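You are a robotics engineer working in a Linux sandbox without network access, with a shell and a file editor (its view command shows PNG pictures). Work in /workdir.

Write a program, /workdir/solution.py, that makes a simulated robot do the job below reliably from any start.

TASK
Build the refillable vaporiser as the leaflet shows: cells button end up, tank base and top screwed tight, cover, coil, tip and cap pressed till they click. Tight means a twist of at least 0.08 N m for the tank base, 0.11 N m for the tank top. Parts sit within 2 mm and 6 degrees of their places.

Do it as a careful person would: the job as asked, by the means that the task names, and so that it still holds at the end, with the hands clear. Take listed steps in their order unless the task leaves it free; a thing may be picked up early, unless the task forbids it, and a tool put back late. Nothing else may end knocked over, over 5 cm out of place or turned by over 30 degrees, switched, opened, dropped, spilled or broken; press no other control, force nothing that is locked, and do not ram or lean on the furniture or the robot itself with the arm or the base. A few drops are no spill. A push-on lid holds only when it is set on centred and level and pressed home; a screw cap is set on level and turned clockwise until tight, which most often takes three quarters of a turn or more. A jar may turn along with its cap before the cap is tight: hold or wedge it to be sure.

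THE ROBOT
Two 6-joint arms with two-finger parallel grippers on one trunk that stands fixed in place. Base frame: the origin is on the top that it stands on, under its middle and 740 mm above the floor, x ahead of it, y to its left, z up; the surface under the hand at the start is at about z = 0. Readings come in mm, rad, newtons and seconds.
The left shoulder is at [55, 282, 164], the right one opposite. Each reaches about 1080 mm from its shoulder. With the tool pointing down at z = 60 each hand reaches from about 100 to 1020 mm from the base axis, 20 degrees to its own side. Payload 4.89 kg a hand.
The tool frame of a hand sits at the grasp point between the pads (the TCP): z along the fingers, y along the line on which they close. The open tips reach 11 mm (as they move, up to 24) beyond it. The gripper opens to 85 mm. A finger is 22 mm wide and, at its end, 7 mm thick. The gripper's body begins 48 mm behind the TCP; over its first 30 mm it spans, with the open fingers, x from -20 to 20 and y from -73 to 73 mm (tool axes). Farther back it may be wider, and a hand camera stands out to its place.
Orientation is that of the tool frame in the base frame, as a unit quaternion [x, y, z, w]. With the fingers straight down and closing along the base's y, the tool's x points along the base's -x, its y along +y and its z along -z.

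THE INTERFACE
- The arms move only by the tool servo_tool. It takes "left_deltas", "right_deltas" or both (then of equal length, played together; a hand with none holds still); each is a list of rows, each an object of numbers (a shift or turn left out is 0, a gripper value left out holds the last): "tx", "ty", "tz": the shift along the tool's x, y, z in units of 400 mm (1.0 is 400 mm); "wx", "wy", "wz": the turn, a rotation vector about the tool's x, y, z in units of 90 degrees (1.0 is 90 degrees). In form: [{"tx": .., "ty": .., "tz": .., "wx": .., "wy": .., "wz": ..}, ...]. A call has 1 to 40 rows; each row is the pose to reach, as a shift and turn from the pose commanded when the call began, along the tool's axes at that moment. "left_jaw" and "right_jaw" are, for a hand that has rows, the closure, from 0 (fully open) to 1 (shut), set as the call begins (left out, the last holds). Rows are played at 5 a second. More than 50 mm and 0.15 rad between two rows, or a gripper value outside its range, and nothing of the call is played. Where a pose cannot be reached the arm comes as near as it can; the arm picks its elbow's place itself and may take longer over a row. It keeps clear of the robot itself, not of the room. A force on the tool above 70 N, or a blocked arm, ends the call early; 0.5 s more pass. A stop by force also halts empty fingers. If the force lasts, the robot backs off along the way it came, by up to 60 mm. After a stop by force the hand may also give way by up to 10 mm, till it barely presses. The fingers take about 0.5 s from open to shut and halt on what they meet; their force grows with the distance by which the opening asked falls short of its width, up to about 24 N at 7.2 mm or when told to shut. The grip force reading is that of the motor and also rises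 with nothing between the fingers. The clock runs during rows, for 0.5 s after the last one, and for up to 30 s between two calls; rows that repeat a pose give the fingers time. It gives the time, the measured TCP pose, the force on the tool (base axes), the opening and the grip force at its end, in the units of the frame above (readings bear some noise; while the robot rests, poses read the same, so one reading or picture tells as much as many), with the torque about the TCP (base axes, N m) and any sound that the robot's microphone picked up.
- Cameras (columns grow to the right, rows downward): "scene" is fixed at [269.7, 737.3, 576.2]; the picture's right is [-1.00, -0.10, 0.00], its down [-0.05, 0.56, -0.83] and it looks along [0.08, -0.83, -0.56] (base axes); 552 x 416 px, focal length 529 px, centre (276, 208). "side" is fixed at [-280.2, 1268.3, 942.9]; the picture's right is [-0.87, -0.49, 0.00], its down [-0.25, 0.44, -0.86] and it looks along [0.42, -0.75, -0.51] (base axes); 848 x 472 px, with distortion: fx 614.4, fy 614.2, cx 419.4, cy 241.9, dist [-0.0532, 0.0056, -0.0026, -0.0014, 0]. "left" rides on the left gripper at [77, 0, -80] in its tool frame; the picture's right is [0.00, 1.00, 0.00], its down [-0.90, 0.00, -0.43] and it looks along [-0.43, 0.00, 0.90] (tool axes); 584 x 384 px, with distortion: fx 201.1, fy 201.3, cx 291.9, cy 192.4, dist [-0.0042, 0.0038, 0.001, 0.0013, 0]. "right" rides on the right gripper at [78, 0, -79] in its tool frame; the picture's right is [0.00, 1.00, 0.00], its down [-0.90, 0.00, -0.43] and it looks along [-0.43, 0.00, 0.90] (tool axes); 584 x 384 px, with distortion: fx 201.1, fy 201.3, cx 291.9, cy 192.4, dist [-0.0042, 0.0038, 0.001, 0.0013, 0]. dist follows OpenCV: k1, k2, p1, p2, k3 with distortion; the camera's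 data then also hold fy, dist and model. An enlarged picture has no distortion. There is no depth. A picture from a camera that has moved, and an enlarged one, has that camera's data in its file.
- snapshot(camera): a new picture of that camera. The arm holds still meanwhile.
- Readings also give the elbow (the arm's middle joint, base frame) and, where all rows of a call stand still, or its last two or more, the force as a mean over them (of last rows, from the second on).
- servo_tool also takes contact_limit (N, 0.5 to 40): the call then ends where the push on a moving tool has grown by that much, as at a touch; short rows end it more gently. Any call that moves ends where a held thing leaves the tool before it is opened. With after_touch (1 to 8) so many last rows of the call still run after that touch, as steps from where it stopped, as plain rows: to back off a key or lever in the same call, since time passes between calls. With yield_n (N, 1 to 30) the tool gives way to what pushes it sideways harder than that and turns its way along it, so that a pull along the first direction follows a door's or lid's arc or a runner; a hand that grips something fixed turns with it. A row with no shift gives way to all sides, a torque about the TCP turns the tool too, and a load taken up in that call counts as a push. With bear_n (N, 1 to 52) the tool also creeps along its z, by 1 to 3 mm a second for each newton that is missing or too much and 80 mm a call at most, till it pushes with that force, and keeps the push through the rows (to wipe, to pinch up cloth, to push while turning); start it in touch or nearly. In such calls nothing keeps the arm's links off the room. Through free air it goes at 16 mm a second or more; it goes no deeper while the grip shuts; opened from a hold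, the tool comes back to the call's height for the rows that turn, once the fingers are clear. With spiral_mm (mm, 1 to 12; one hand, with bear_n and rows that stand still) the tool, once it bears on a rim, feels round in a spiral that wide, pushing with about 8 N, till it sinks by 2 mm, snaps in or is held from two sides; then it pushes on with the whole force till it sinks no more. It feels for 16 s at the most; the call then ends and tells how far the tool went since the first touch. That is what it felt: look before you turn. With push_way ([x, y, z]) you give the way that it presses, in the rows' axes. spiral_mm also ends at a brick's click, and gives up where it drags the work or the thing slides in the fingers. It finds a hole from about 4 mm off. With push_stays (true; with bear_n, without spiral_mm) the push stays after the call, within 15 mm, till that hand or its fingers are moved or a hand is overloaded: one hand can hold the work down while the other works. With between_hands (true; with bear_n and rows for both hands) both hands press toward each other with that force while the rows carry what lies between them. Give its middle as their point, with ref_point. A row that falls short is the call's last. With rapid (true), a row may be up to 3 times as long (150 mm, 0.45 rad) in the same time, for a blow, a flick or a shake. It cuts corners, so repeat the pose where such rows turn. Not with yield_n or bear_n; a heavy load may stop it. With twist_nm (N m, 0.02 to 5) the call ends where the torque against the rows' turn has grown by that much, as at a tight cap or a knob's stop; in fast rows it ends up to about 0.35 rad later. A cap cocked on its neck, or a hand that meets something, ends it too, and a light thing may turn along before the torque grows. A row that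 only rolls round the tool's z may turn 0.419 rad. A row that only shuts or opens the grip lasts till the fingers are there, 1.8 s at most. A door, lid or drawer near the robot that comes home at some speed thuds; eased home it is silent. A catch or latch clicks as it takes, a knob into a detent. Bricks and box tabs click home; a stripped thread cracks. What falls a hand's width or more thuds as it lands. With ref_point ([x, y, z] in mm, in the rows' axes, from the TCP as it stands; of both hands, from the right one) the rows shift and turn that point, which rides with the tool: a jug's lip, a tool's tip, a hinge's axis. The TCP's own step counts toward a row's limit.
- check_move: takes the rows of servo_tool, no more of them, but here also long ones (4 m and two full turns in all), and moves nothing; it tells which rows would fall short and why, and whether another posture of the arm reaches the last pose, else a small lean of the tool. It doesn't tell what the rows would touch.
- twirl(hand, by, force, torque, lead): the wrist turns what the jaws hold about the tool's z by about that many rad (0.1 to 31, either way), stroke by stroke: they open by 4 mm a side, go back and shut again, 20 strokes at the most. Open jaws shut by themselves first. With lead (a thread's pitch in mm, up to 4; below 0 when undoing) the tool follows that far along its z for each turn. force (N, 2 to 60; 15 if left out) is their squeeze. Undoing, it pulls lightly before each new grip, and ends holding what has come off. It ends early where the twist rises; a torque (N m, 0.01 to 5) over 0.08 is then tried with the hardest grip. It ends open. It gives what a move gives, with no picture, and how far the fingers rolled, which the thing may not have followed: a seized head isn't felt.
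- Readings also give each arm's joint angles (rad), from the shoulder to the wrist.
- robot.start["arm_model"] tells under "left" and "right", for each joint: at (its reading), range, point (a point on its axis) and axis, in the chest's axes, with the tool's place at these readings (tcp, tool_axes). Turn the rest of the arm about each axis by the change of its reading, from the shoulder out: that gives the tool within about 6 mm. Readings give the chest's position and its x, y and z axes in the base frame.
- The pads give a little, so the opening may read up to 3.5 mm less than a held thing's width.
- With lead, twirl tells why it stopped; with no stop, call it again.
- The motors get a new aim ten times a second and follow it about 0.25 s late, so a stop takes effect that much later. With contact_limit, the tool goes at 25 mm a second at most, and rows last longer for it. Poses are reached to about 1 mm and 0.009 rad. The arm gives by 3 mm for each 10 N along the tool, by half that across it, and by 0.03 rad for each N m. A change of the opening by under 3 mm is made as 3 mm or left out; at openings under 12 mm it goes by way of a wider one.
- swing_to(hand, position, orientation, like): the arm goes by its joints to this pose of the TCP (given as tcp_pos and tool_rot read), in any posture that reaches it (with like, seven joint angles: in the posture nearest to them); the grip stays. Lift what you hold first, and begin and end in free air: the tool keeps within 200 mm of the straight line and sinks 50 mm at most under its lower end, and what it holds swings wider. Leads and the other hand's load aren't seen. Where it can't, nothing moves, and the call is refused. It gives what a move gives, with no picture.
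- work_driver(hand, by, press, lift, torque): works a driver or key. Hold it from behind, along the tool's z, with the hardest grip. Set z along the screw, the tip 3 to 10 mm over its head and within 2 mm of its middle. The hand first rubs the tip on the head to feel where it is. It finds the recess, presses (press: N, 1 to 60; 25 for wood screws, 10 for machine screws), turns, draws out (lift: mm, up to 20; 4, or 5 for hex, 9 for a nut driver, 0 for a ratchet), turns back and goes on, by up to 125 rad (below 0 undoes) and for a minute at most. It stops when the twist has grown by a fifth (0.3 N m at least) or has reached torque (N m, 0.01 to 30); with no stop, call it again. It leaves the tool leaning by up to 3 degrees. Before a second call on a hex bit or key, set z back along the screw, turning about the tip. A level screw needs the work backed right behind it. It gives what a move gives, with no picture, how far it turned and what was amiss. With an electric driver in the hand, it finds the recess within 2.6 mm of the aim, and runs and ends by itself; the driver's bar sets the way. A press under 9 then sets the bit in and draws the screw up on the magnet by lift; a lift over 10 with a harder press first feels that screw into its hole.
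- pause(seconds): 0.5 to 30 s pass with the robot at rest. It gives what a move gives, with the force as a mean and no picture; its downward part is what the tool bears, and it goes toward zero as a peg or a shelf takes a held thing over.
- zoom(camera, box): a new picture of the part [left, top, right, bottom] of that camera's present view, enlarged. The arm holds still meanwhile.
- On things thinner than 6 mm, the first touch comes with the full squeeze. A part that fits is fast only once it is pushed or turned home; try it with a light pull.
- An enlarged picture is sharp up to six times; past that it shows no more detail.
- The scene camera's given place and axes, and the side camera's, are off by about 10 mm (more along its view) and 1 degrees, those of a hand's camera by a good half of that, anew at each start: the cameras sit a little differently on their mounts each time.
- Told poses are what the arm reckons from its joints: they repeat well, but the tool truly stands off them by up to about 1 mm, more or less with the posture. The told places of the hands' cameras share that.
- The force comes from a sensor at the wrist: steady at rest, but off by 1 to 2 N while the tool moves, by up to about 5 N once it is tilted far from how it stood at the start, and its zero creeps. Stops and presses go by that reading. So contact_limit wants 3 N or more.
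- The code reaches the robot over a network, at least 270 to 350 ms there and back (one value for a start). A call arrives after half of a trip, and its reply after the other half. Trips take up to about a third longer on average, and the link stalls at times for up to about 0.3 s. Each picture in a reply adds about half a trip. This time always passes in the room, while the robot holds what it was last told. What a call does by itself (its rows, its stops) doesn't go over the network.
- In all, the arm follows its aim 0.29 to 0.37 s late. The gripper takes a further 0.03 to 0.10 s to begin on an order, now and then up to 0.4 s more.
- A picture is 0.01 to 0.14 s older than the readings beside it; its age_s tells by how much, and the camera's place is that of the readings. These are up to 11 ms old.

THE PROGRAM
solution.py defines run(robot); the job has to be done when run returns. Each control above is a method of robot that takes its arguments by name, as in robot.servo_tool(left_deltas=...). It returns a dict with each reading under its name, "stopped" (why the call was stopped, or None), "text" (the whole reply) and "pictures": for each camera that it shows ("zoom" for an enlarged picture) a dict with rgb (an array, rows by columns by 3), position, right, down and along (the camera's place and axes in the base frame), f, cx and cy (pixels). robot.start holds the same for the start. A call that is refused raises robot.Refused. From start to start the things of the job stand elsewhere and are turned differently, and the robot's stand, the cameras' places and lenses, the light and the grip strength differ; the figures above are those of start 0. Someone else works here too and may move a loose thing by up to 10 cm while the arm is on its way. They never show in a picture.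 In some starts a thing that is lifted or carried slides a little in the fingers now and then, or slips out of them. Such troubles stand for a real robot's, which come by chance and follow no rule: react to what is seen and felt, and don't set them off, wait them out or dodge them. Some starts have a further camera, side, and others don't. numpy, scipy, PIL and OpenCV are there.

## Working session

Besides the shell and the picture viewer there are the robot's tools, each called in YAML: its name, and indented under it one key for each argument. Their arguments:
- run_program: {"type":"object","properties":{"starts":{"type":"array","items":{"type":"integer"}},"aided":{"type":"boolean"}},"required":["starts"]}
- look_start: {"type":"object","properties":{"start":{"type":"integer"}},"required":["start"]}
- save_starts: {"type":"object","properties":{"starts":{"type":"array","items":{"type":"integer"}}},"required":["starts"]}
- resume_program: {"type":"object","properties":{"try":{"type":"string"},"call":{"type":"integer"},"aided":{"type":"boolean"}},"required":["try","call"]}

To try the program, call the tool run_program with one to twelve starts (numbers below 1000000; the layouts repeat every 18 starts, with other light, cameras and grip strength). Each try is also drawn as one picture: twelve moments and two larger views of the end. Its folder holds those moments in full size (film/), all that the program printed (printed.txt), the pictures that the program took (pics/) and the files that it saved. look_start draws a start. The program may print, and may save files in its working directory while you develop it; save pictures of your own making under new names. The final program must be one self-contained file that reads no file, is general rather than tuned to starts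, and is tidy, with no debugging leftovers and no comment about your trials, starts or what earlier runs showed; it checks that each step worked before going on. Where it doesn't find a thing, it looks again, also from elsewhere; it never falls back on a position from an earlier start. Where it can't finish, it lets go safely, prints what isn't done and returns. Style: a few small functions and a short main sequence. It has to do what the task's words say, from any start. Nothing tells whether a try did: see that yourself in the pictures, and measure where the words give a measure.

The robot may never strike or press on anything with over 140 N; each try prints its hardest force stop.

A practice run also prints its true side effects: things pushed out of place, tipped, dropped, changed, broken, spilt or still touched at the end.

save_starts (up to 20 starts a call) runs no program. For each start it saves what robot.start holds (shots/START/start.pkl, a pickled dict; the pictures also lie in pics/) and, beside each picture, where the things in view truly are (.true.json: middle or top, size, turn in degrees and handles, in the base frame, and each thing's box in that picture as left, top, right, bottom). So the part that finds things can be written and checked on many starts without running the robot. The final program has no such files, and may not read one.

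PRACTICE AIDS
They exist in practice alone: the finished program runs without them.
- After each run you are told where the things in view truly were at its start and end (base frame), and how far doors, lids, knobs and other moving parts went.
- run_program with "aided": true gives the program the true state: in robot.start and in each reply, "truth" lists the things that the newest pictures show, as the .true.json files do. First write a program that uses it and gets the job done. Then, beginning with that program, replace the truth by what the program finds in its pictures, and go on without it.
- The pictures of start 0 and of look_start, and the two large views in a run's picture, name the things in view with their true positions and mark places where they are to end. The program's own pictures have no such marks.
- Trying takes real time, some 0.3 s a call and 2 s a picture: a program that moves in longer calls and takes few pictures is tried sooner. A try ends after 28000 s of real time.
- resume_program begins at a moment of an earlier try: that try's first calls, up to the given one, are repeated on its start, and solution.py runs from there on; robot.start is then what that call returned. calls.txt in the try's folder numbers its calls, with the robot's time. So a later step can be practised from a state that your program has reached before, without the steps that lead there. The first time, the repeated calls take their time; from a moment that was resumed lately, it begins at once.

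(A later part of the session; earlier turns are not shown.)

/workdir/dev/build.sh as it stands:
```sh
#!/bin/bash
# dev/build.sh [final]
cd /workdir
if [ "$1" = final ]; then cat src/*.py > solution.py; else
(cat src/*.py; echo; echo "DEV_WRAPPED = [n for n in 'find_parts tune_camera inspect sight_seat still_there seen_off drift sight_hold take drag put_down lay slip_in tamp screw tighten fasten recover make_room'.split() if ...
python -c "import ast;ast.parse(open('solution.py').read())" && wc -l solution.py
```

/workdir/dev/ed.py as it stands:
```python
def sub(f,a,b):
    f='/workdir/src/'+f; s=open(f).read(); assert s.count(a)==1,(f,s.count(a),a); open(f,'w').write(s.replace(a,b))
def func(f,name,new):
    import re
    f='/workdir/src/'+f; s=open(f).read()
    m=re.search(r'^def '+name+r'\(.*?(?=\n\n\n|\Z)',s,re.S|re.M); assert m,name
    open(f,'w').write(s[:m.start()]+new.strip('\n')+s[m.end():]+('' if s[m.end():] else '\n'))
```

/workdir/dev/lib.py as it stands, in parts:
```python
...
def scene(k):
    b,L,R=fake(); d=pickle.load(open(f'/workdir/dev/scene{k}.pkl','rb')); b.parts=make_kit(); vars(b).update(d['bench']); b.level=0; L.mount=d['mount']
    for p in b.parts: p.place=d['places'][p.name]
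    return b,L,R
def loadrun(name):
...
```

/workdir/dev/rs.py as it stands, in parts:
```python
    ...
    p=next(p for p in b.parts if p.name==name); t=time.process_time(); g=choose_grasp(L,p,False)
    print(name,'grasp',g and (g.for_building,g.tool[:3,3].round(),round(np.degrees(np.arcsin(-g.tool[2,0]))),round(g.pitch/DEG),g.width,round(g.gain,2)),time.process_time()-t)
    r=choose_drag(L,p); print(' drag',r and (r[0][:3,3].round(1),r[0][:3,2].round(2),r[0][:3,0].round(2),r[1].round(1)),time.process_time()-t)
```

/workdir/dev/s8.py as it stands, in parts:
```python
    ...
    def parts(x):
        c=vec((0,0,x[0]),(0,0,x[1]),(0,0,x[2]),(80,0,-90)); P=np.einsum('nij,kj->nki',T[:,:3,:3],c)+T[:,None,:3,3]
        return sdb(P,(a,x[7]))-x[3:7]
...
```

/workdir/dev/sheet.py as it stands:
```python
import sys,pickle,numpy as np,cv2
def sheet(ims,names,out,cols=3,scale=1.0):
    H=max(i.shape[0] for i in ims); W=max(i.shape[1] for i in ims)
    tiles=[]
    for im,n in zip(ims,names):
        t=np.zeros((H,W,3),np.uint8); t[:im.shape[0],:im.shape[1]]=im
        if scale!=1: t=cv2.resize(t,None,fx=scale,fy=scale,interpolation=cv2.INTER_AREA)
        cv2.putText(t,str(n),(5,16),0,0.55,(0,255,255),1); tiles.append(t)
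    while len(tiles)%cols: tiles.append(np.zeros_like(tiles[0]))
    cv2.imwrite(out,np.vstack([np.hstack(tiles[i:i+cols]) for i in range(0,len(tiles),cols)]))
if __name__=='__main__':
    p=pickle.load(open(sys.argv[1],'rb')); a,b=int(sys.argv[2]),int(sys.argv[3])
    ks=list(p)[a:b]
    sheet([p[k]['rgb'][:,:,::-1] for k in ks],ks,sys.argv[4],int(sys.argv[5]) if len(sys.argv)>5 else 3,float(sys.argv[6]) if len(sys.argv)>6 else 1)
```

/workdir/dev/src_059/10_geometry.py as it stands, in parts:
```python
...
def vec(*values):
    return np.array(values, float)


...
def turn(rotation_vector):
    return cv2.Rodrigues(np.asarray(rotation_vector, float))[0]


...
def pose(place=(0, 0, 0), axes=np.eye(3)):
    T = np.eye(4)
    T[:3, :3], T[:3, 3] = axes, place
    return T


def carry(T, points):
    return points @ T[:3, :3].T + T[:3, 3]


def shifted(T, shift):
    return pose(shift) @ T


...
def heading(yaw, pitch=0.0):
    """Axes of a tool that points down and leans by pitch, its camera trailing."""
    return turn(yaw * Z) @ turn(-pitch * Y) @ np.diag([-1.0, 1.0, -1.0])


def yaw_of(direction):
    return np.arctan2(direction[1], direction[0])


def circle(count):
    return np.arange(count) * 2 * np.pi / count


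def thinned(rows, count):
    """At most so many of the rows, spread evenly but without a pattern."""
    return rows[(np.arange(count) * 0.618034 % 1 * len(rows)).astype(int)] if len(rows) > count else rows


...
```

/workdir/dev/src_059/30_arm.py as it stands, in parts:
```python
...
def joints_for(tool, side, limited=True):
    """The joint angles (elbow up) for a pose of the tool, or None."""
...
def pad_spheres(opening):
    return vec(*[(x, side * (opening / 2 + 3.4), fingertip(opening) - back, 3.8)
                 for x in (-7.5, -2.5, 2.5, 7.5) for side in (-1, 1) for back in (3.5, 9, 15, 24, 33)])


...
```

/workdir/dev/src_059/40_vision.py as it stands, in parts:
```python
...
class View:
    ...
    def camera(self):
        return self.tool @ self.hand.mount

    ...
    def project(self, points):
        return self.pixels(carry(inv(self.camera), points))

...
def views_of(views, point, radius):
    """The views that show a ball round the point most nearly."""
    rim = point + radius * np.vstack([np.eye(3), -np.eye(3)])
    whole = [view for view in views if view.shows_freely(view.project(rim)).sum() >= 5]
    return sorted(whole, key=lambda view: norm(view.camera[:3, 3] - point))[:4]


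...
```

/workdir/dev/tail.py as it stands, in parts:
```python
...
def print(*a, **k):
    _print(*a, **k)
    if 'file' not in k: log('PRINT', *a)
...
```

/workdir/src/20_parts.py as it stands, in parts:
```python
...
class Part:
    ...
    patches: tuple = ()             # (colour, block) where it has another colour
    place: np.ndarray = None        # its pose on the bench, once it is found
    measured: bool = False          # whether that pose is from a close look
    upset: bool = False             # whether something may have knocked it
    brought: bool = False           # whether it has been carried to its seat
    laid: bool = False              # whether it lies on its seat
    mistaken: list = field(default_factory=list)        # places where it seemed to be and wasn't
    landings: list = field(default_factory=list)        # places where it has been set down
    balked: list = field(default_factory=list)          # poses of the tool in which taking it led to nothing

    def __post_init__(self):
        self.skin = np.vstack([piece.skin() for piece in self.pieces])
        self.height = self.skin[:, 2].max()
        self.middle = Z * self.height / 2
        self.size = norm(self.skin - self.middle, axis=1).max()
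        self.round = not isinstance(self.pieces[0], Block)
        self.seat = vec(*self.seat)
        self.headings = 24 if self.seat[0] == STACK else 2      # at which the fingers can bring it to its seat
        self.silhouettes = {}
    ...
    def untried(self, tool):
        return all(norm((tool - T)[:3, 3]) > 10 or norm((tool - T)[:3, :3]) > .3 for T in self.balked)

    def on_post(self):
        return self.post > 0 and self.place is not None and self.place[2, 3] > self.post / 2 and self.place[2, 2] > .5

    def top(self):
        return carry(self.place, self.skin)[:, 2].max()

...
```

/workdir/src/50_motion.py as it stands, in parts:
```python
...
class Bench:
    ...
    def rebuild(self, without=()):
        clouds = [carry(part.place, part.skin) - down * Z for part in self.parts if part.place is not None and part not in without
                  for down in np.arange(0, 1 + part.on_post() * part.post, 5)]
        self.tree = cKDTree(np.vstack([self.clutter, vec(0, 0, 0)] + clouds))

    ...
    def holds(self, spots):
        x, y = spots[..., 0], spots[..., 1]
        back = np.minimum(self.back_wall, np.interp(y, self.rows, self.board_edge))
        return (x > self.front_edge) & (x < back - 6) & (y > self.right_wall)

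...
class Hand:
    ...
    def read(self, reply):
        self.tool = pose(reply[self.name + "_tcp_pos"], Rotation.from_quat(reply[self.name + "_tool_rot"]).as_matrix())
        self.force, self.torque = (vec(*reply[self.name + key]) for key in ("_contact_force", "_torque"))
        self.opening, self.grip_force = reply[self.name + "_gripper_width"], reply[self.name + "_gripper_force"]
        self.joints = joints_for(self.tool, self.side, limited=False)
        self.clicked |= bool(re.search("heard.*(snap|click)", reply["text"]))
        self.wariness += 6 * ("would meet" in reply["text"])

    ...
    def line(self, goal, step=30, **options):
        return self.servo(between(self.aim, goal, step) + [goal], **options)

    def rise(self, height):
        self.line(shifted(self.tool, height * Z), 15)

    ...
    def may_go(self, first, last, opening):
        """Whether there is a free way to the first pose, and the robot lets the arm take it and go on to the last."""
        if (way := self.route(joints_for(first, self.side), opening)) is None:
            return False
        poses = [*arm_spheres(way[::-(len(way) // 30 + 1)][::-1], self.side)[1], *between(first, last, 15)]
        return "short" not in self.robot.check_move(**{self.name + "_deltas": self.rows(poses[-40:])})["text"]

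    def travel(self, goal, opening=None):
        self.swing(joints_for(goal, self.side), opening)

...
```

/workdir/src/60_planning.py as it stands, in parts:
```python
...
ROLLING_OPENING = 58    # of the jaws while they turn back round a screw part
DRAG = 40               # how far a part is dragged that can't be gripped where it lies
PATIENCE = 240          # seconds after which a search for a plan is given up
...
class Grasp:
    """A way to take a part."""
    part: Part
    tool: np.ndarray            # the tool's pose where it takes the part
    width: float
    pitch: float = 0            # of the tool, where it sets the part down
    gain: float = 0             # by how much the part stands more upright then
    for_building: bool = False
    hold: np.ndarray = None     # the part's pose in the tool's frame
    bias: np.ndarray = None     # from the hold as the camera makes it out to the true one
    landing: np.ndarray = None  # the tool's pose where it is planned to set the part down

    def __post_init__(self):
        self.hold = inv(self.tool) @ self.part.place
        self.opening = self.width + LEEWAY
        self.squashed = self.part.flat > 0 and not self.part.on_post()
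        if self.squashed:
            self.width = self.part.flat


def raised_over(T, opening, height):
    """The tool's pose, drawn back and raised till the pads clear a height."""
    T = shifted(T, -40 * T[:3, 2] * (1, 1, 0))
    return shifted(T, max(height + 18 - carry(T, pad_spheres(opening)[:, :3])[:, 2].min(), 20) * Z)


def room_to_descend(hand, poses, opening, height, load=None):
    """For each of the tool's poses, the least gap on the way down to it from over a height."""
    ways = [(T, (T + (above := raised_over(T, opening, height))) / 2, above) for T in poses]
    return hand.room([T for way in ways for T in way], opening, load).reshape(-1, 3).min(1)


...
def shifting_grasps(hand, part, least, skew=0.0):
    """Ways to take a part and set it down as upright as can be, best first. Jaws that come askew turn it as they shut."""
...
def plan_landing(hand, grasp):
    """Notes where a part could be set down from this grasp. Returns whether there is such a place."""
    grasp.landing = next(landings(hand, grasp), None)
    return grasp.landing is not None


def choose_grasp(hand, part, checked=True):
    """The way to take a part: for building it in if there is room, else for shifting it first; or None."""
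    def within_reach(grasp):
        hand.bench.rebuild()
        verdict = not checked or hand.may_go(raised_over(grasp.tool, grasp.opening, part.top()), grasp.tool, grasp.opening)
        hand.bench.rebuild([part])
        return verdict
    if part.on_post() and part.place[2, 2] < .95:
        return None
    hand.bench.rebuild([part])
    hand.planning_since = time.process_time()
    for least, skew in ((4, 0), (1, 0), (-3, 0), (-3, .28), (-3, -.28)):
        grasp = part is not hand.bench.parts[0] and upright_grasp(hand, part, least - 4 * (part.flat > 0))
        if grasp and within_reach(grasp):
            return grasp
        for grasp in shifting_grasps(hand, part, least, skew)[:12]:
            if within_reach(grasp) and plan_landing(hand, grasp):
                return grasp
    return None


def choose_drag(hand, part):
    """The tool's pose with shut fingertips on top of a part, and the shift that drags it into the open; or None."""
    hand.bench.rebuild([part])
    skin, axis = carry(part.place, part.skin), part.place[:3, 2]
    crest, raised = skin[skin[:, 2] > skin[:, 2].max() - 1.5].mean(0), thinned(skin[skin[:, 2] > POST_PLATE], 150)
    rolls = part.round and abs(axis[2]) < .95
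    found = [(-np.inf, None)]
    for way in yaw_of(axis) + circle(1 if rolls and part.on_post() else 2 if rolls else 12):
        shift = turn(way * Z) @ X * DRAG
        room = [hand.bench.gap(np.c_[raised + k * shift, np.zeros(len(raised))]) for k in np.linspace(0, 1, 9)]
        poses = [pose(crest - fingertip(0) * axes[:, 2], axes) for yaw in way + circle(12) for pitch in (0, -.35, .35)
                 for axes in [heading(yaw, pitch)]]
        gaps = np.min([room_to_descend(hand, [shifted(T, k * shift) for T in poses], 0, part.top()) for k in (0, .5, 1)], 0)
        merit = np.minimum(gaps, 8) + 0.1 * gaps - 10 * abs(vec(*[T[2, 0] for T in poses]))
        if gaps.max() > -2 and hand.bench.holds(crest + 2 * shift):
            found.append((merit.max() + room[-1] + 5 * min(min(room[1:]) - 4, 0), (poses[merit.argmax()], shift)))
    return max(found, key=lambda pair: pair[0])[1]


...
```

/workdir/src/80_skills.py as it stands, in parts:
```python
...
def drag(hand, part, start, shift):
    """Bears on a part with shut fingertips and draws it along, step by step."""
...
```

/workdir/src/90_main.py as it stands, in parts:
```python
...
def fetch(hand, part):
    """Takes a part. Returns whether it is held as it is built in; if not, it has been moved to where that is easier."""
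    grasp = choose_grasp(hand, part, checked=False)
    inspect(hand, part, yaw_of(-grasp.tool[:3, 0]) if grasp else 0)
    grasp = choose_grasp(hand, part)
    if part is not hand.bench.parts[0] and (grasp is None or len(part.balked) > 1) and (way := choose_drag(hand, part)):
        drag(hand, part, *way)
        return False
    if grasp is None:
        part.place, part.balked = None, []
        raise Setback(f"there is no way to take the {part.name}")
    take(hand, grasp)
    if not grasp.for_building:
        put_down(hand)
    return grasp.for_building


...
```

```bash
cd /workdir; grep -v "identify\|search" runs/061_start131/log.txt | cut -c1-210 | sed -n 1,120p | grep -v "^   #.* l[0-9]* jaw=85"
```

```text
   #1 t450 l12  p 280.1 -89.8 229.8 F -0.9 0.4 3 Tz -0.06 w 42.4 0.1 
FIND_PARTS cpu 1
INSPECT body cpu 44
   #37 t524 l13 jaw=45 p 88.4 218.1 215.8 F 0.6 -0.4 1 Tz -0.01 w 45.1 0.1 
   #39 t527 l6 jaw=45 p 187.4 190.6 189.9 F -0.1 -0.2 0.4 Tz -0.01 w 45.1 0.0 
  measure k[0, 1] body 0:0.70 0:0.54 0:0.35 0:0.25 [162.5 196.1   0. ] yaw 148.4 z[0.0, 0.0, 1.0] (vs truth@40 [0.5 0.1 0. ] tilt 0 yaw 149.0)
SIGHT_SEAT body tank base cpu 49
   #41 t537 l16 jaw=45 p 136.8 132 230.3 F -0.9 0.5 0.6 Tz -0.01 w 45.1 0.1 
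  fit k[2] sight_seat body borne 0.65 moved [ 0.19 -0.22  0.  ] 0.3deg -> [163.  196.1   0. ] yaw 148.4 z[0.0, 0.0, 1.0] (vs truth@42 [1.  0.1 0. ] tilt 0 yaw 149.0)
  fit k[3] sight_seat body borne 0.65 moved [0. 0. 0.] 0.0deg -> [163.  196.1   0. ] yaw 148.4 z[0.0, 0.0, 1.0] (vs truth@42 [1.  0.1 0. ] tilt 0 yaw 149.0)
  grasp building=False pitch 35>-55 w 30.0 at [282.8 -88.1  30. ] yaw 57
INSPECT tank base cpu 52
   #43 t545 l21 jaw=45 p 331 -17.2 153.4 F -1 0.6 1.3 Tz 0.01 w 45.1 0.1 
   #45 t548 l9 jaw=45 p 274.5 -103.4 127.8 F -0.1 1 -0.2 Tz 0.0 w 45.1 0.1 
  measure k[4, 5] tank base 103:0.66 103:0.66 0:0.27 90:0.34 21:0.27 90:0.30 21:0.29 21:0.31 [295.  -68.8  17.8] yaw 54.2 z[-0.57, -0.79, -0.225] (vs truth@46 [0.3 0.2 0.3] tilt 102 yaw 138.0)
   #47 check_move left hand would fall short: row 26, 27, 28, 29, 30 (row 26: joint 6 at its end (1 is at the shoulder); short by 3.0 mm and 2.007 rad; another posture 
   #48 check_move left hand would fall short: row 27, 28, 29, 30, 31 (row 27: joint 6 at its end (1 is at the shoulder); short by 2.0 mm and 1.92 rad; another posture o
   #49 check_move every row is in reach
  grasp building=False pitch 0>0 w 30.0 at [288.1 -78.4  32.1] yaw 54
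TAKE cpu 59
   #50 t558 l5 jaw=42 p 287.7 -78.4 68.6 F -0.4 -0.7 0.1 Tz 0.0 w 42.4 0.1 
STILL_THERE tank base cpu 59
  fit k[6] still_there tank base borne 0.66 moved [-0.07 -0.48 -0.21] 0.0deg -> [294.9 -69.2  17.6] yaw 54.2 z[-0.57, -0.79, -0.225] (vs truth@51 [ 0.2 -0.3  0.1] tilt 102 yaw 138.0)
   #52 t561 l8 contact=5 p 288.1 -79 37.4 F -0.1 -0.1 1.4 Tz 0.0 w 42.4 0.0 stopped in row 8 changed by as much as was asked
STILL_THERE tank base cpu 59
  fit k[7] still_there tank base borne 0.69 moved [-0.1  -0.52 -0.24] 0.0deg -> [294.9 -69.3  17.5] yaw 54.2 z[-0.57, -0.79, -0.225] (vs truth@53 [ 0.2 -0.3  0.1] tilt 102 yaw 138.0)
PRINT Setback: the fingers met something on their way to the tank base
RECOVER body cpu 59
   #54 t563 l4  p 288 -78.9 77.2 F -0.2 0.1 0.6 Tz -0.02 w 42.4 0.0 
FIND_PARTS cpu 59
INSPECT body cpu 98
   #90 t637 l12 jaw=45 p 87.5 218.6 216 F -0.3 -0.1 0.4 Tz 0.01 w 45.1 0.1 
   #92 t640 l6 jaw=45 p 187.1 190.3 189.4 F -0.3 -0.1 0.7 Tz 0.01 w 45.1 0.0 
  measure k[8, 9] body 0:0.70 0:0.50 0:0.24 0:0.24 0:0.19 [162.2 196.    0. ] yaw 148.4 z[0.0, 0.0, 1.0] (vs truth@93 [ 0.2 -0.   0. ] tilt 0 yaw 149.0)
SIGHT_SEAT body tank base cpu 102
   #94 t649 l16 jaw=45 p 136.2 131.6 230.8 F 0.4 0.4 0.7 Tz 0.0 w 45.1 0.0 
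  fit k[10] sight_seat body borne 0.63 moved [ 0.18 -0.28  0.  ] 0.4deg -> [162.3 196.2   0. ] yaw 148.6 z[0.0, 0.0, 1.0] (vs truth@95 [0.3 0.2 0. ] tilt 0 yaw 149.0)
  fit k[11] sight_seat body borne 0.64 moved [-0.  0.  0.] 0.0deg -> [162.3 196.2   0. ] yaw 148.6 z[0.0, 0.0, 1.0] (vs truth@95 [0.3 0.2 0. ] tilt 0 yaw 149.0)
  grasp building=False pitch 0>0 w 30.0 at [288.4 -78.5  32.1] yaw -127
INSPECT tank base cpu 107
   #96 t657 l12 jaw=45 p 239.8 -142.9 154.2 F 0.2 0.5 0.3 Tz 0.01 w 45.1 0.0 
   #98 t661 l9 jaw=45 p 301.2 -60.1 128 F 0 -0.1 0.9 Tz -0.01 w 45.1 0.0 
  measure k[12, 13] tank base 103:0.45 103:0.45 0:0.25 90:0.27 90:0.27 21:0.23 21:0.25 21:0.25 [295.5 -69.1  17.8] yaw 53.8 z[-0.575, -0.786, -0.225] (vs truth@99 [ 0.7 -0.1  0.3] tilt 102 yaw 138.0)
   #100 check_move every row is in reach
  grasp building=False pitch 0>0 w 30.0 at [288.5 -78.7  32.1] yaw -126
TAKE cpu 113
   #101 t669 l4 jaw=42 p 288.1 -78.8 68.5 F 0.2 1.1 1.4 Tz 0.01 w 42.4 0.1 
STILL_THERE tank base cpu 113
  fit k[14] still_there tank base borne 0.34 moved [-0.    0.67 -0.26] 0.0deg -> [295.5 -68.4  17.5] yaw 53.8 z[-0.575, -0.786, -0.225] (vs truth@102 [0.7 0.6 0.1] tilt 102 yaw 138.0)
   #103 t672 l8 contact=5 p 289.5 -79.3 37.6 F -1.2 0.8 2.2 Tz 0.01 w 42.4 0.6 stopped in row 8 changed by as much as was asked
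STILL_THERE tank base cpu 114
  fit k[15] still_there tank base borne 0.33 moved [ 0.01  0.39 -0.16] 0.0deg -> [295.5 -68.7  17.6] yaw 53.8 z[-0.575, -0.786, -0.225] (vs truth@104 [0.7 0.3 0.2] tilt 102 yaw 138.0)
PRINT Setback: the fingers met something on their way to the tank base
RECOVER body cpu 114
   #105 t674 l4  p 289.2 -78.9 77.2 F 0.6 0.5 0.7 Tz -0.01 w 42.4 0.1 
FIND_PARTS cpu 114
INSPECT body cpu 149
   #141 t750 l13 jaw=45 p 88.8 219.5 215.5 F 0.1 0.7 0.8 Tz 0.02 w 45.1 0.0 
   #143 t752 l6 jaw=45 p 187.8 190.3 189.7 F -0.7 0.3 0.4 Tz 0.0 w 45.1 0.1 
  measure k[16, 17] body 0:0.72 0:0.54 0:0.25 0:0.35 0:0.18 [162.5 196.2   0. ] yaw 148.4 z[0.0, 0.0, 1.0] (vs truth@144 [0.5 0.2 0. ] tilt 0 yaw 149.0)
SIGHT_SEAT body tank base cpu 153
   #145 t762 l16 jaw=45 p 137.4 132.4 230.8 F -0.2 0.7 0.6 Tz 0.01 w 45.1 0.1 
  fit k[18] sight_seat body borne 0.62 moved [-0.19  0.04  0.  ] 0.0deg -> [162.6 195.9   0. ] yaw 148.4 z[0.0, 0.0, 1.0] (vs truth@146 [ 0.6 -0.1  0. ] tilt 0 yaw 149.0)
  fit k[19] sight_seat body borne 0.62 moved [0. 0. 0.] 0.0deg -> [162.6 195.9   0. ] yaw 148.3 z[0.0, 0.0, 1.0] (vs truth@146 [ 0.6 -0.1  0. ] tilt 0 yaw 149.0)
  grasp building=False pitch 35>-55 w 30.0 at [281.8 -87.9  30. ] yaw 55
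INSPECT tank base cpu 156
   #147 t770 l21 jaw=45 p 332.2 -17.8 153.7 F -0.6 1 0.2 Tz 0.01 w 45.1 0.0 
   #149 t774 l9 jaw=45 p 273.4 -102.9 127.8 F -0.6 0.5 0.1 Tz -0.01 w 45.1 0.0 
  measure k[20, 21] tank base 103:0.67 103:0.67 90:0.30 21:0.31 0:0.27 21:0.30 90:0.31 21:0.28 [295.3 -68.4  17.8] yaw 54.4 z[-0.568, -0.792, -0.225] (vs truth@150 [0.7 0.5 0.3] tilt 102 yaw 138.0)
   #151 check_move every row is in reach
  grasp building=False pitch 35>-55 w 30.0 at [281.7 -87.5  30. ] yaw 54
  drag plan (array([290.3, -75.4,  55.1]), array([ 0.,  0., -1.]), array([-0.58, -0.81,  0.  ]), array([-23.3, -32.5,   0. ]))
DRAG tank base cpu 162
   #152 t781 l5 jaw=0 p 290.2 -75.4 75.6 F 0.1 0.4 -0.2 Tz 0.01 w 0.0 24.9 
   #153 t784 l11 contact=4 p 290.3 -75.7 55.3 F -0.2 0.3 1.5 Tz 0.01 w 0.0 23.1 stopped in row 10 changed by as much as was asked
   #154 t786 l6 bear=6 p 290.6 -76 55.2 F 0 0.8 7.5 Tz 0.01 w 0.0 22.5 
   #155 t788 l5 contact=12 p 287.1 -82 55.2 F 1.5 2.1 5.6 Tz 0.0 w 0.0 23.1 
   #156 t790 l6 bear=6 p 286.5 -82 55.3 F -0.3 1.5 8.3 Tz 0.02 w 0.0 23.2 
   #157 t792 l6 contact=12 p 281.7 -88.9 54.3 F -0.7 1.5 8.8 Tz 0.01 w 0.0 23.1 
   #158 t794 l6 bear=6 p 281.4 -88.7 54.2 F 1.5 1 7 Tz 0.02 w 0.0 23.0 
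   #159 t796 l6 contact=12 p 276.5 -95.1 51.7 F 0.6 0.8 1 Tz 0.0 w 0.0 25.3 
   #160 t798 l6 bear=6 p 276.9 -95.6 49.9 F 0 1 6.5 Tz -0.01 w 0.0 24.9 
   #161 t800 l5 contact=12 p 271.8 -101.7 48.6 F -0.4 0.9 0.2 Tz 0.0 w 0.0 24.7 
   #162 t802 l6 bear=6 p 272.9 -102.9 43.9 F 1.3 -1.7 4.9 Tz -0.02 w 0.0 24.7 
   #163 t804 l5 contact=12 p 267.1 -108.2 41.9 F -0.2 -1.2 1.7 Tz 0.0 w 0.0 25.0 
   #164 t806 l4  p 266.8 -107 81.5 F 0.4 0 0 Tz -0.01 w 0.0 25.1 
FIND_PARTS cpu 162
INSPECT body cpu 196
   #200 t880 l13 jaw=45 p 88.5 220.4 215.9 F 0.2 0.1 0.3 Tz 0.0 w 45.1 0.0 
   #202 t883 l6 jaw=45 p 187.5 191 188.7 F -0.3 0 -0.4 Tz 0.02 w 45.1 0.1 
  measure k[22, 23] body 0:0.69 0:0.52 0:0.25 0:0.23 [162.3 195.9   0. ] yaw 148.4 z[0.0, 0.0, 1.0] (vs truth@203 [ 0.3 -0.1  0. ] tilt 0 yaw 149.0)
SIGHT_SEAT body tank base cpu 200
```

```bash
cd /workdir && grep -v "identify\|search\|fit k\|STILL\|INSPECT\|SIGHT\|measure k.* body" runs/061_start131/log.txt | cut -c1-210 | sed -n '/#164/,$p' | grep -v "^   #.* l[0-9]* jaw=[84]5"; cat /tmp/sh.py; ls runs/061_start131/k0[0-3]*tank* | xargs -n1 basename | tr '\n' ' '
```

```text
   #164 t806 l4  p 266.8 -107 81.5 F 0.4 0 0 Tz -0.01 w 0.0 25.1 
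FIND_PARTS cpu 162
  grasp building=True pitch -0>0 w 25.0 at [269.3 -75.   39.6] yaw -60
  measure k[26, 27] tank base 103:0.45 103:0.48 90:0.30 0:0.25 103:0.45 21:0.27 90:0.27 90:0.26 [279.4 -58.5  17.8] yaw 56.5 z[-0.537, -0.813, -0.225] (vs truth@209 [0.2 0.1 0.3] tilt 102 yaw 7.0)
   #210 check_move every row is in reach
  grasp building=False pitch -55>35 w 30.0 at [264.8 -80.5  23.6] yaw -123
TAKE cpu 206
   #211 t908 l16 jaw=42 p 246.5 -107.9 66.1 F -0.6 1.4 3.6 Tz -0.08 w 42.4 0.0 
   #213 t912 l10 contact=5 p 260.5 -87.3 33.4 F -1.3 1.2 4.2 Tz -0.15 w 42.4 0.0 stopped in row 9 changed by as much as was asked
PRINT Setback: the fingers met something on their way to the tank base
RECOVER body cpu 207
   #215 t914 l4  p 260.3 -86.8 73.9 F -0.9 0.3 4.4 Tz -0.05 w 42.4 0.1 
FIND_PARTS cpu 207
  grasp building=False pitch 35>-55 w 30.0 at [267.  -78.2  30. ] yaw 57
  measure k[34, 35] tank base 103:0.56 103:0.55 0:0.28 90:0.35 21:0.28 21:0.29 21:0.28 103:0.37 [279.2 -58.6  17.8] yaw 58.6 z[-0.508, -0.831, -0.225] (vs truth@260 [ 0.4 -0.3  0.3] tilt 102 yaw 7.0)
   #261 check_move every row is in reach
  grasp building=False pitch 35>-55 w 30.0 at [266.9 -78.6  30. ] yaw 59
TAKE cpu 257
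   #262 t1020 l6 jaw=42 p 254.9 -98.6 69.7 F -0.6 0.5 3.8 Tz -0.01 w 42.1 0.1 
   #264 t1023 l9 contact=5 p 263.7 -83.8 39.8 F -0.1 -0.5 3.7 Tz 0.04 w 42.4 0.1 stopped in row 8 changed by as much as was asked
PRINT Setback: the fingers met something on their way to the tank base
RECOVER body cpu 257
   #266 t1025 l4  p 263.5 -83.7 79.9 F -0.5 1 2.7 Tz -0.06 w 42.4 0.1 
FIND_PARTS cpu 257
RECOVER body cpu 293
PRINT ['body', 'tank base', 'air ring', 'coil', 'seal ring', 'tube', 'tank top', 'drip tip', 'dust cap']
END cpu 293.031477982
import sys,glob,cv2
sys.path.insert(0,'/workdir/dev')
from sheet import sheet
d=sys.argv[1]; fs=[glob.glob(f'/workdir/runs/{d}/k{int(k):03d}_*')[0] for k in sys.argv[2:]]
sheet([cv2.imread(f) for f in fs],[f.split('/')[-1] for f in fs],'/tmp/s.png',3 if len(fs)!=4 else 2,.8)
k004_inspect_tank_base_44.jpg k005_inspect_tank_base_46.jpg k006_still_there_tank_base_51.jpg k007_still_there_tank_base_53.jpg k012_inspect_tank_base_97.jpg k013_inspect_tank_base_99.jpg k014_still_there_tank_base_102.jpg k015_still_there_tank_base_104.jpg k020_inspect_tank_base_148.jpg k021_inspect_tank_base_150.jpg k026_inspect_tank_base_207.jpg k027_inspect_tank_base_209.jpg k028_still_there_tank_base_212.jpg k029_still_there_tank_base_214.jpg k034_inspect_tank_base_258.jpg k035_inspect_tank_base_260.jpg k036_still_there_tank_base_263.jpg k037_still_there_tank_base_265.jpg 
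```

```bash
cd /workdir && python /tmp/sh.py 061_start131 4 7 15 26 29 37
```

```text
(no output)
```

View /tmp/s.png

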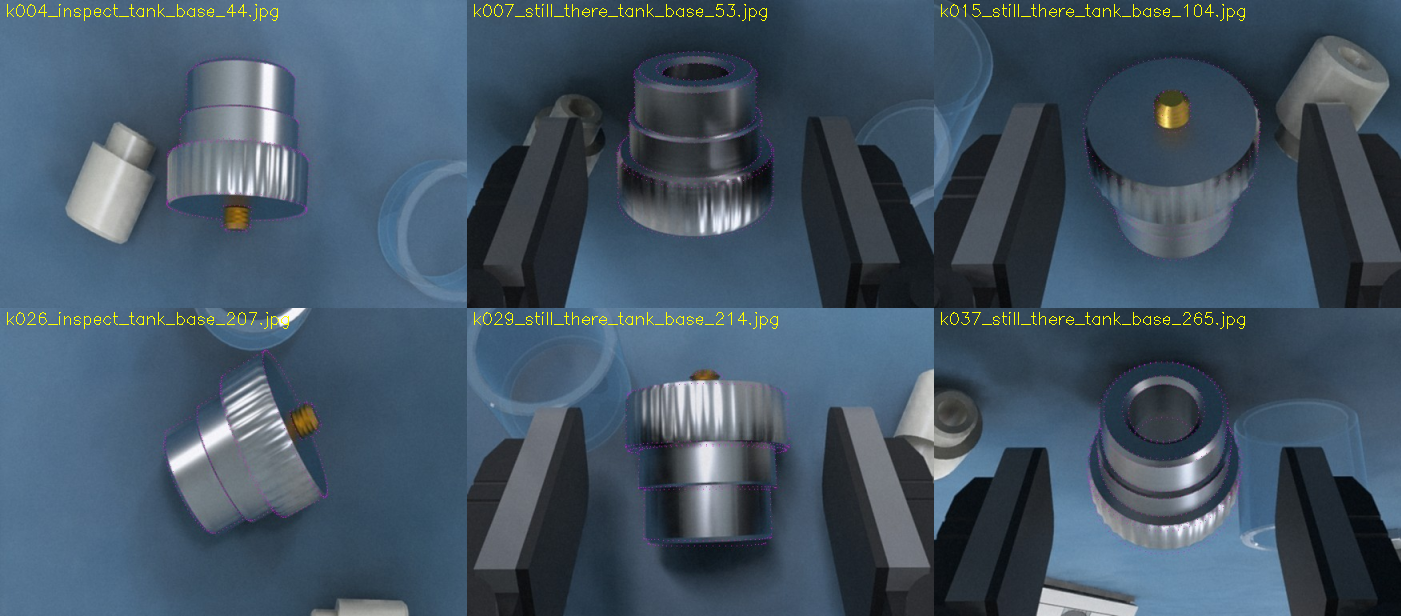

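```bash
cd /workdir && cat > /tmp/crop.py <<'E'
exec(open('/workdir/dev/lib.py').read())
sys.path.insert(0,'/workdir/dev')
from sheet import sheet
ims=[];names=[]
for a in sys.argv[1:]:
    run,lo,hi,x,y,z=a.split(','); b,L,V,f=loadrun(run); p=vec(x,y,z)
    vs=views_of([V[n] for n in V.ns if int(lo)<n<int(hi)],p,20)[:3]
    for v in vs:
        c=v.project(p); r=v.focal*42/norm(v.camera[:3,3]-p); M=np.float32([[200/r,0,200-c[0]*200/r],[0,200/r,200-c[1]*200/r]])
        ims.append(cv2.warpAffine(v.rgb[:,:,::-1],M,(400,400),flags=cv2.INTER_CUBIC)); names.append(f'{run} {v.n}')
sheet(ims,names,'/tmp/s.png',3,1)
E
grep "seal ring" runs/059_start122/log.txt | grep "measure\|identify" | tail -4 | cut -c1-200; python /tmp/crop.py 061_start131,0,40,232,-175,14 059_start122,552,700,$(grep "identify seal" runs/059_start122/log.txt | tail -1 | sed 's/[^[]*\[ *//; s/\].*//' | awk '{print $1","$2",14"}')
```

```text
  identify seal ring 0.04 [ 226.3 -183.2   14. ] yaw 0.0 z[0.0, 0.0, 1.0] (vs truth@1406 [-1.7 -1.2  1.8] tilt 37 yaw -116.0)
  identify seal ring 0.04 [ 225.9 -183.7   14. ] yaw 0.0 z[0.0, 0.0, 1.0] (vs truth@1441 [-2.1 -1.7  1.8] tilt 37 yaw -116.0)
  identify seal ring 0.05 [ 226.1 -183.    14. ] yaw 0.0 z[0.0, 0.0, 1.0] (vs truth@1476 [-1.9 -1.   1.8] tilt 37 yaw -116.0)
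  identify seal ring 0.05 [ 225.9 -183.4   14. ] yaw 0.0 z[0.0, 0.0, 1.0] (vs truth@1511 [-2.1 -1.4  1.8] tilt 37 yaw -116.0)
```

View /tmp/s.png

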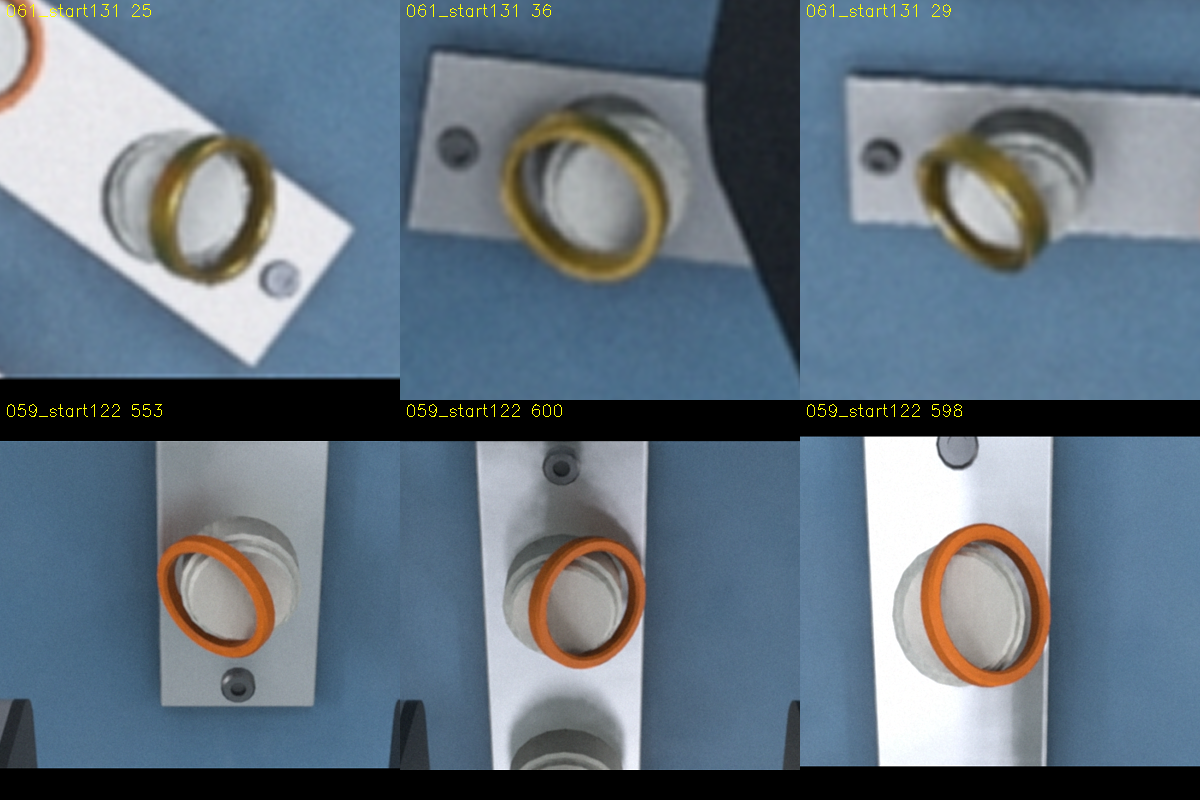

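```bash
cd /workdir && cat dev/p2.py; ls dev/scene*.pkl | wc -l; cat > dev/p3.py <<'E'
exec(open('/workdir/dev/lib.py').read())
for k in map(int,sys.argv[1:]):
    b,L,R=scene(k); L.tool=L.aim=pose((300,0,250),heading(0)); L.joints=joints_for(L.tool,1); out=[]
    for p in list(b.parts[1:]):
        if p.place is None: out.append(p.name+':unseen'); continue
        g=choose_grasp(L,p,False)
        if g is None: out.append(p.name+':None')
        else:
            gap=room_to_descend(L,[g.tool],g.opening,p.top())[0]
            if gap<4: out.append(f'{p.name}:{gap:.1f}{"B" if g.for_building else "S"}')
        b.parts.remove(p)
    print(k,out,flush=True)
E
export OMP_NUM_THREADS=1; (timeout 550 python dev/p3.py 0 1 2 3 4 5 6 7 8 & timeout 550 python dev/p3.py 9 10 11 12 13 14 15 16 17; wait)
```

```text
exec(open('/workdir/dev/lib.py').read())
import time
for k in map(int,sys.argv[1:]):
    b,L,R=scene(k); t0=time.time(); out=[]; body=b.parts[0]
    st=pickle.load(open(f'/workdir/shots/{k}/start.pkl','rb')); b0=Bench(make_kit()); b0.rebuild(); R0.start=st; l,r=Hand(R0,'left',b0),Hand(R0,'right',b0); l.other,r.other=r,l
    for h in (l,r): h.joints=joints_for(shifted(h.tool,max(360-h.tool[2,3],0)*Z),h.side,False)
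    pass
    b.rebuild([body]); w=workable(L,body.place,4)
    for p in list(b.parts):
        if p is body and w: continue
        try:
            for i in range(4):
                b.rebuild([p]); lookouts(L,carry(p.place,p.middle),0); g=choose_grasp(L,p,False)
                if g.for_building: break
                T=g.landing; p.place=T@g.hold; out.append("%s %s %.0f>%.0f"%(p.name.split()[-1],p.place[:2,3].round().astype(int).tolist(),np.degrees(np.arcsin(-g.tool[2,0])),g.pitch/DEG))
                if p is body: break
            if p is not body:
                S=seat_pose(L,body,p)
                if p.twist: out.append('roll %.1f %.1f'%free_roll(L,S))
        except Setback as e: out.append('FAIL '+str(e))
        if p is not body: body.absorb(p); b.parts.remove(p)
    print(k,round(time.time()-t0),' | '.join(out),flush=True)
18
0 []
9 []
1 []
10 []
2 ['tank top:1.7S']
11 []
12 []
3 []
4 []
13 []
5 []
14 []
6 []
7 ['coil:-0.1S']
15 []
8 []
16 []
17 []
```

```bash
cd /workdir && cp -r src dev/src_061 && python - <<'E'
import sys; sys.path.insert(0,'dev')
from ed import *
sub('60_planning.py','''DRAG = 40               # how far a part is dragged that can't be gripped where it lies''','''PUSH = 50               # how far a part is pushed that can't be gripped where it lies''')
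sub('60_planning.py','''    for_building: bool = False
''','''    for_building: bool = False
    tight: bool = False         # whether the fingers may graze something
''')
sub('60_planning.py','''        if grasp and within_reach(grasp):
            return grasp
        for grasp in shifting_grasps(hand, part, least, skew)[:12]:
            if within_reach(grasp) and plan_landing(hand, grasp):
                return grasp
''','''        for grasp in [grasp] * bool(grasp) + shifting_grasps(hand, part, least, skew)[:12]:
            if within_reach(grasp) and (grasp.for_building or plan_landing(hand, grasp)):
                grasp.tight = least < 0
                return grasp
''')
func('60_planning.py','choose_drag','''
def behind(part, axes, ahead):
    """The tool's pose with these axes and half-shut jaws, just over the bench or the post and just behind a part."""
    pads = pad_spheres(part.width / 2)[:, :3] @ axes.T
    height = 6 + part.on_post() * (part.post + 3) - pads[:, 2].min()
    skin = carry(part.place, part.skin - part.middle) - part.place[:3, 3]
    back = (skin @ ahead).min() - (pads[pads[:, 2] + height < part.top() + 6] @ ahead).max() - 7
    return pose(vec(*carry(part.place, part.middle)[:2], height) + back * ahead, axes)


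def choose_push(hand, part):
    """The tool's pose from which to push a part into the open, and the shift that does it; or None."""
    skin, axis, opening = carry(part.place, thinned(part.skin, 150)), part.place[:3, 2], part.width / 2
    rolls, options = part.round and abs(axis[2]) < .95, []
    hand.bench.rebuild([part])
    for way in circle(1 if part.on_post() else 24):
        ahead = turn((yaw_of(axis) + way) * Z) @ X
        room = [hand.bench.gap(np.c_[skin + k * PUSH * ahead, np.zeros(len(skin))]) for k in np.linspace(0, 1, 11)]
        merit = min(room[-1], 25) + 5 * min(min(room[1:]) - min(room[0], 4), 0) + 8 * rolls * abs(np.cos(way))
        for yaw, pitch in itertools.product(circle(4), (0, -.35, .35, -.7)):
            T = behind(part, heading(yaw_of(ahead) + yaw, pitch), ahead)
            gap = room_to_descend(hand, [shifted(T, k * PUSH * ahead) for k in (0, .25, .5, .75, 1)], opening, part.top()).min()
            if gap > 0 and part.untried(T) and hand.bench.holds(skin.mean(0) + 2 * PUSH * ahead):
                options.append((merit + min(gap, 8) - 10 * abs(pitch) - 4 * abs(np.sin(yaw)), T, PUSH * ahead))
    hand.bench.rebuild()
    for _, T, shift in sorted(options, key=lambda option: -option[0])[:30]:
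        if room_to_descend(hand, [T], opening, part.top())[0] > 0 and hand.may_go(raised_over(T, opening, part.top()), T, opening):
            return T, shift
    return None
''')
func('80_skills.py','drag','''
def push(hand, part, start, shift):
    """Feels for the ground behind a part, and pushes the part along with the fingertips."""
    opening = part.width / 2
    hand.travel(raised_over(start, opening, part.top()), opening)
    part.pushes.append(start)
    hand.line(shifted(start, 6 * Z), 6, contact_limit=4)
    hand.line(shifted(start, -4 * Z), 1.5, contact_limit=3)
    hand.rise(1.5)
    hand.line(shifted(hand.aim, shift), 4, contact_limit=8)
    hand.line(shifted(hand.aim, -shift / 10))
    hand.line(raised_over(hand.tool, opening, part.top()), 10)
    part.place, part.balked = None, []
''')
sub('20_parts.py','''taking it led to nothing
''','''taking it led to nothing
    pushes: list = field(default_factory=list)          # poses of the tool from which it has been pushed
''')
sub('20_parts.py','for T in self.balked)','for T in self.balked + self.pushes)')
sub('90_main.py','''    if part is not hand.bench.parts[0] and (grasp is None or len(part.balked) > 1) and (way := choose_drag(hand, part)):
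        drag(hand, part, *way)
''','''    hemmed_in = grasp is None or len(part.balked) > 1 or grasp.tight and part.upset and len(part.pushes) < 2
    if hemmed_in and part is not hand.bench.parts[0] and (way := choose_push(hand, part)):
        push(hand, part, *way)
''')
E
sed -i "s/choose_drag/choose_push/g; s/drag plan/push plan/" dev/tail.py dev/rs.py; sed -i 's/ take drag / take push /' dev/build.sh
sed -i "s/^L.tool=L.aim=pose((300,0,250)/Hand.may_go=lambda *a: True\nL.tool=L.aim=pose((300,0,250)/; s/g.width,round(g.gain,2))/g.width,round(g.gain,2),g.tight)/" dev/rs.py
export OMP_NUM_THREADS=1; (python dev/rs.py 061_start131 0 37 3 "tank base" "air ring" "drip tip" | tail -7; python dev/rs.py 061_start131 215 252 3 "tank base" tube| tail -5) > /tmp/a.txt 2>&1 & (python dev/rs.py 060_start137 388 425 4 "air ring" | tail -3;  python dev/rs.py 060_start129 224 262 3 "tank base" | grep -A9 "tank base"; python dev/rs.py 059_start122 263 300 4 "air ring" | tail -3) > /tmp/b.txt 2>&1; wait; cat /tmp/a.txt /tmp/b.txt
```

```text
cpu 43.536579618
tank base grasp (False, array([283., -88.,  30.]), 35, -55, np.float64(30.0), np.float64(1.57), True) 0.7082926599999979
 drag (array([309.7, -61.3,  27. ]), array([ 0.,  0., -1.]), array([0.75, 0.66, 0.  ]), array([-37.4, -33.2,   0. ])) 7.192379848000002
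air ring grasp None 3.6649999998417115e-05
 drag (array([ 243.8, -197.9,   44. ]), array([ 0.,  0., -1.]), array([-0.4 ,  0.92,  0.  ]), array([-19.9,  45.9,   0. ])) 0.2690205600000013
drip tip grasp (False, array([313., -91.,  27.]), 0, 0, np.float64(22.0), 0.0, True) 1.673269869000002
 drag (array([ 300. , -113.4,   27. ]), array([ 0.,  0., -1.]), array([ 0.87, -0.5 ,  0.  ]), array([25. , 43.3,  0. ])) 7.418006978000001
cpu 41.164865219
tank base grasp (False, array([267., -78.,  30.]), 35, -55, np.float64(30.0), np.float64(1.57), True) 1.1755946789999996
 drag None 7.399075558
tube grasp (True, array([255., -40.,  36.]), 0, 0, 28, 0, False) 1.1614118989999938
 drag None 7.596623146999995
cpu 36.9648449
air ring grasp (False, array([  77., -125.,   33.]), 20, 20, np.float64(7.0), 0.0, False) 1.0580354690000036
 drag (array([  63. , -145.9,   28.3]), array([ 0.11,  0.32, -0.94]), array([-0.31, -0.89, -0.34]), array([16.6, 47.2,  0. ])) 6.0302961490000015
  tank base [(0.11, [339.0, 462.0, 15.0], 21), (0.1, [403.0, 462.0, 15.0], 21)]
  tube [(0.23, [322.0, -370.0, 13.0], 0), (0.07, [76.0, 333.0, 14.0], 90)]
cpu 35.26321511
tank base grasp None 0.5717232390000007
 drag None 4.7564032280000035
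cpu 33.83649611
air ring grasp (False, array([ 258., -182.,   24.]), -40, -40, np.float64(30.6), np.float64(0.0), True) 3.0822892090000025
 drag None 8.095985597999999
```

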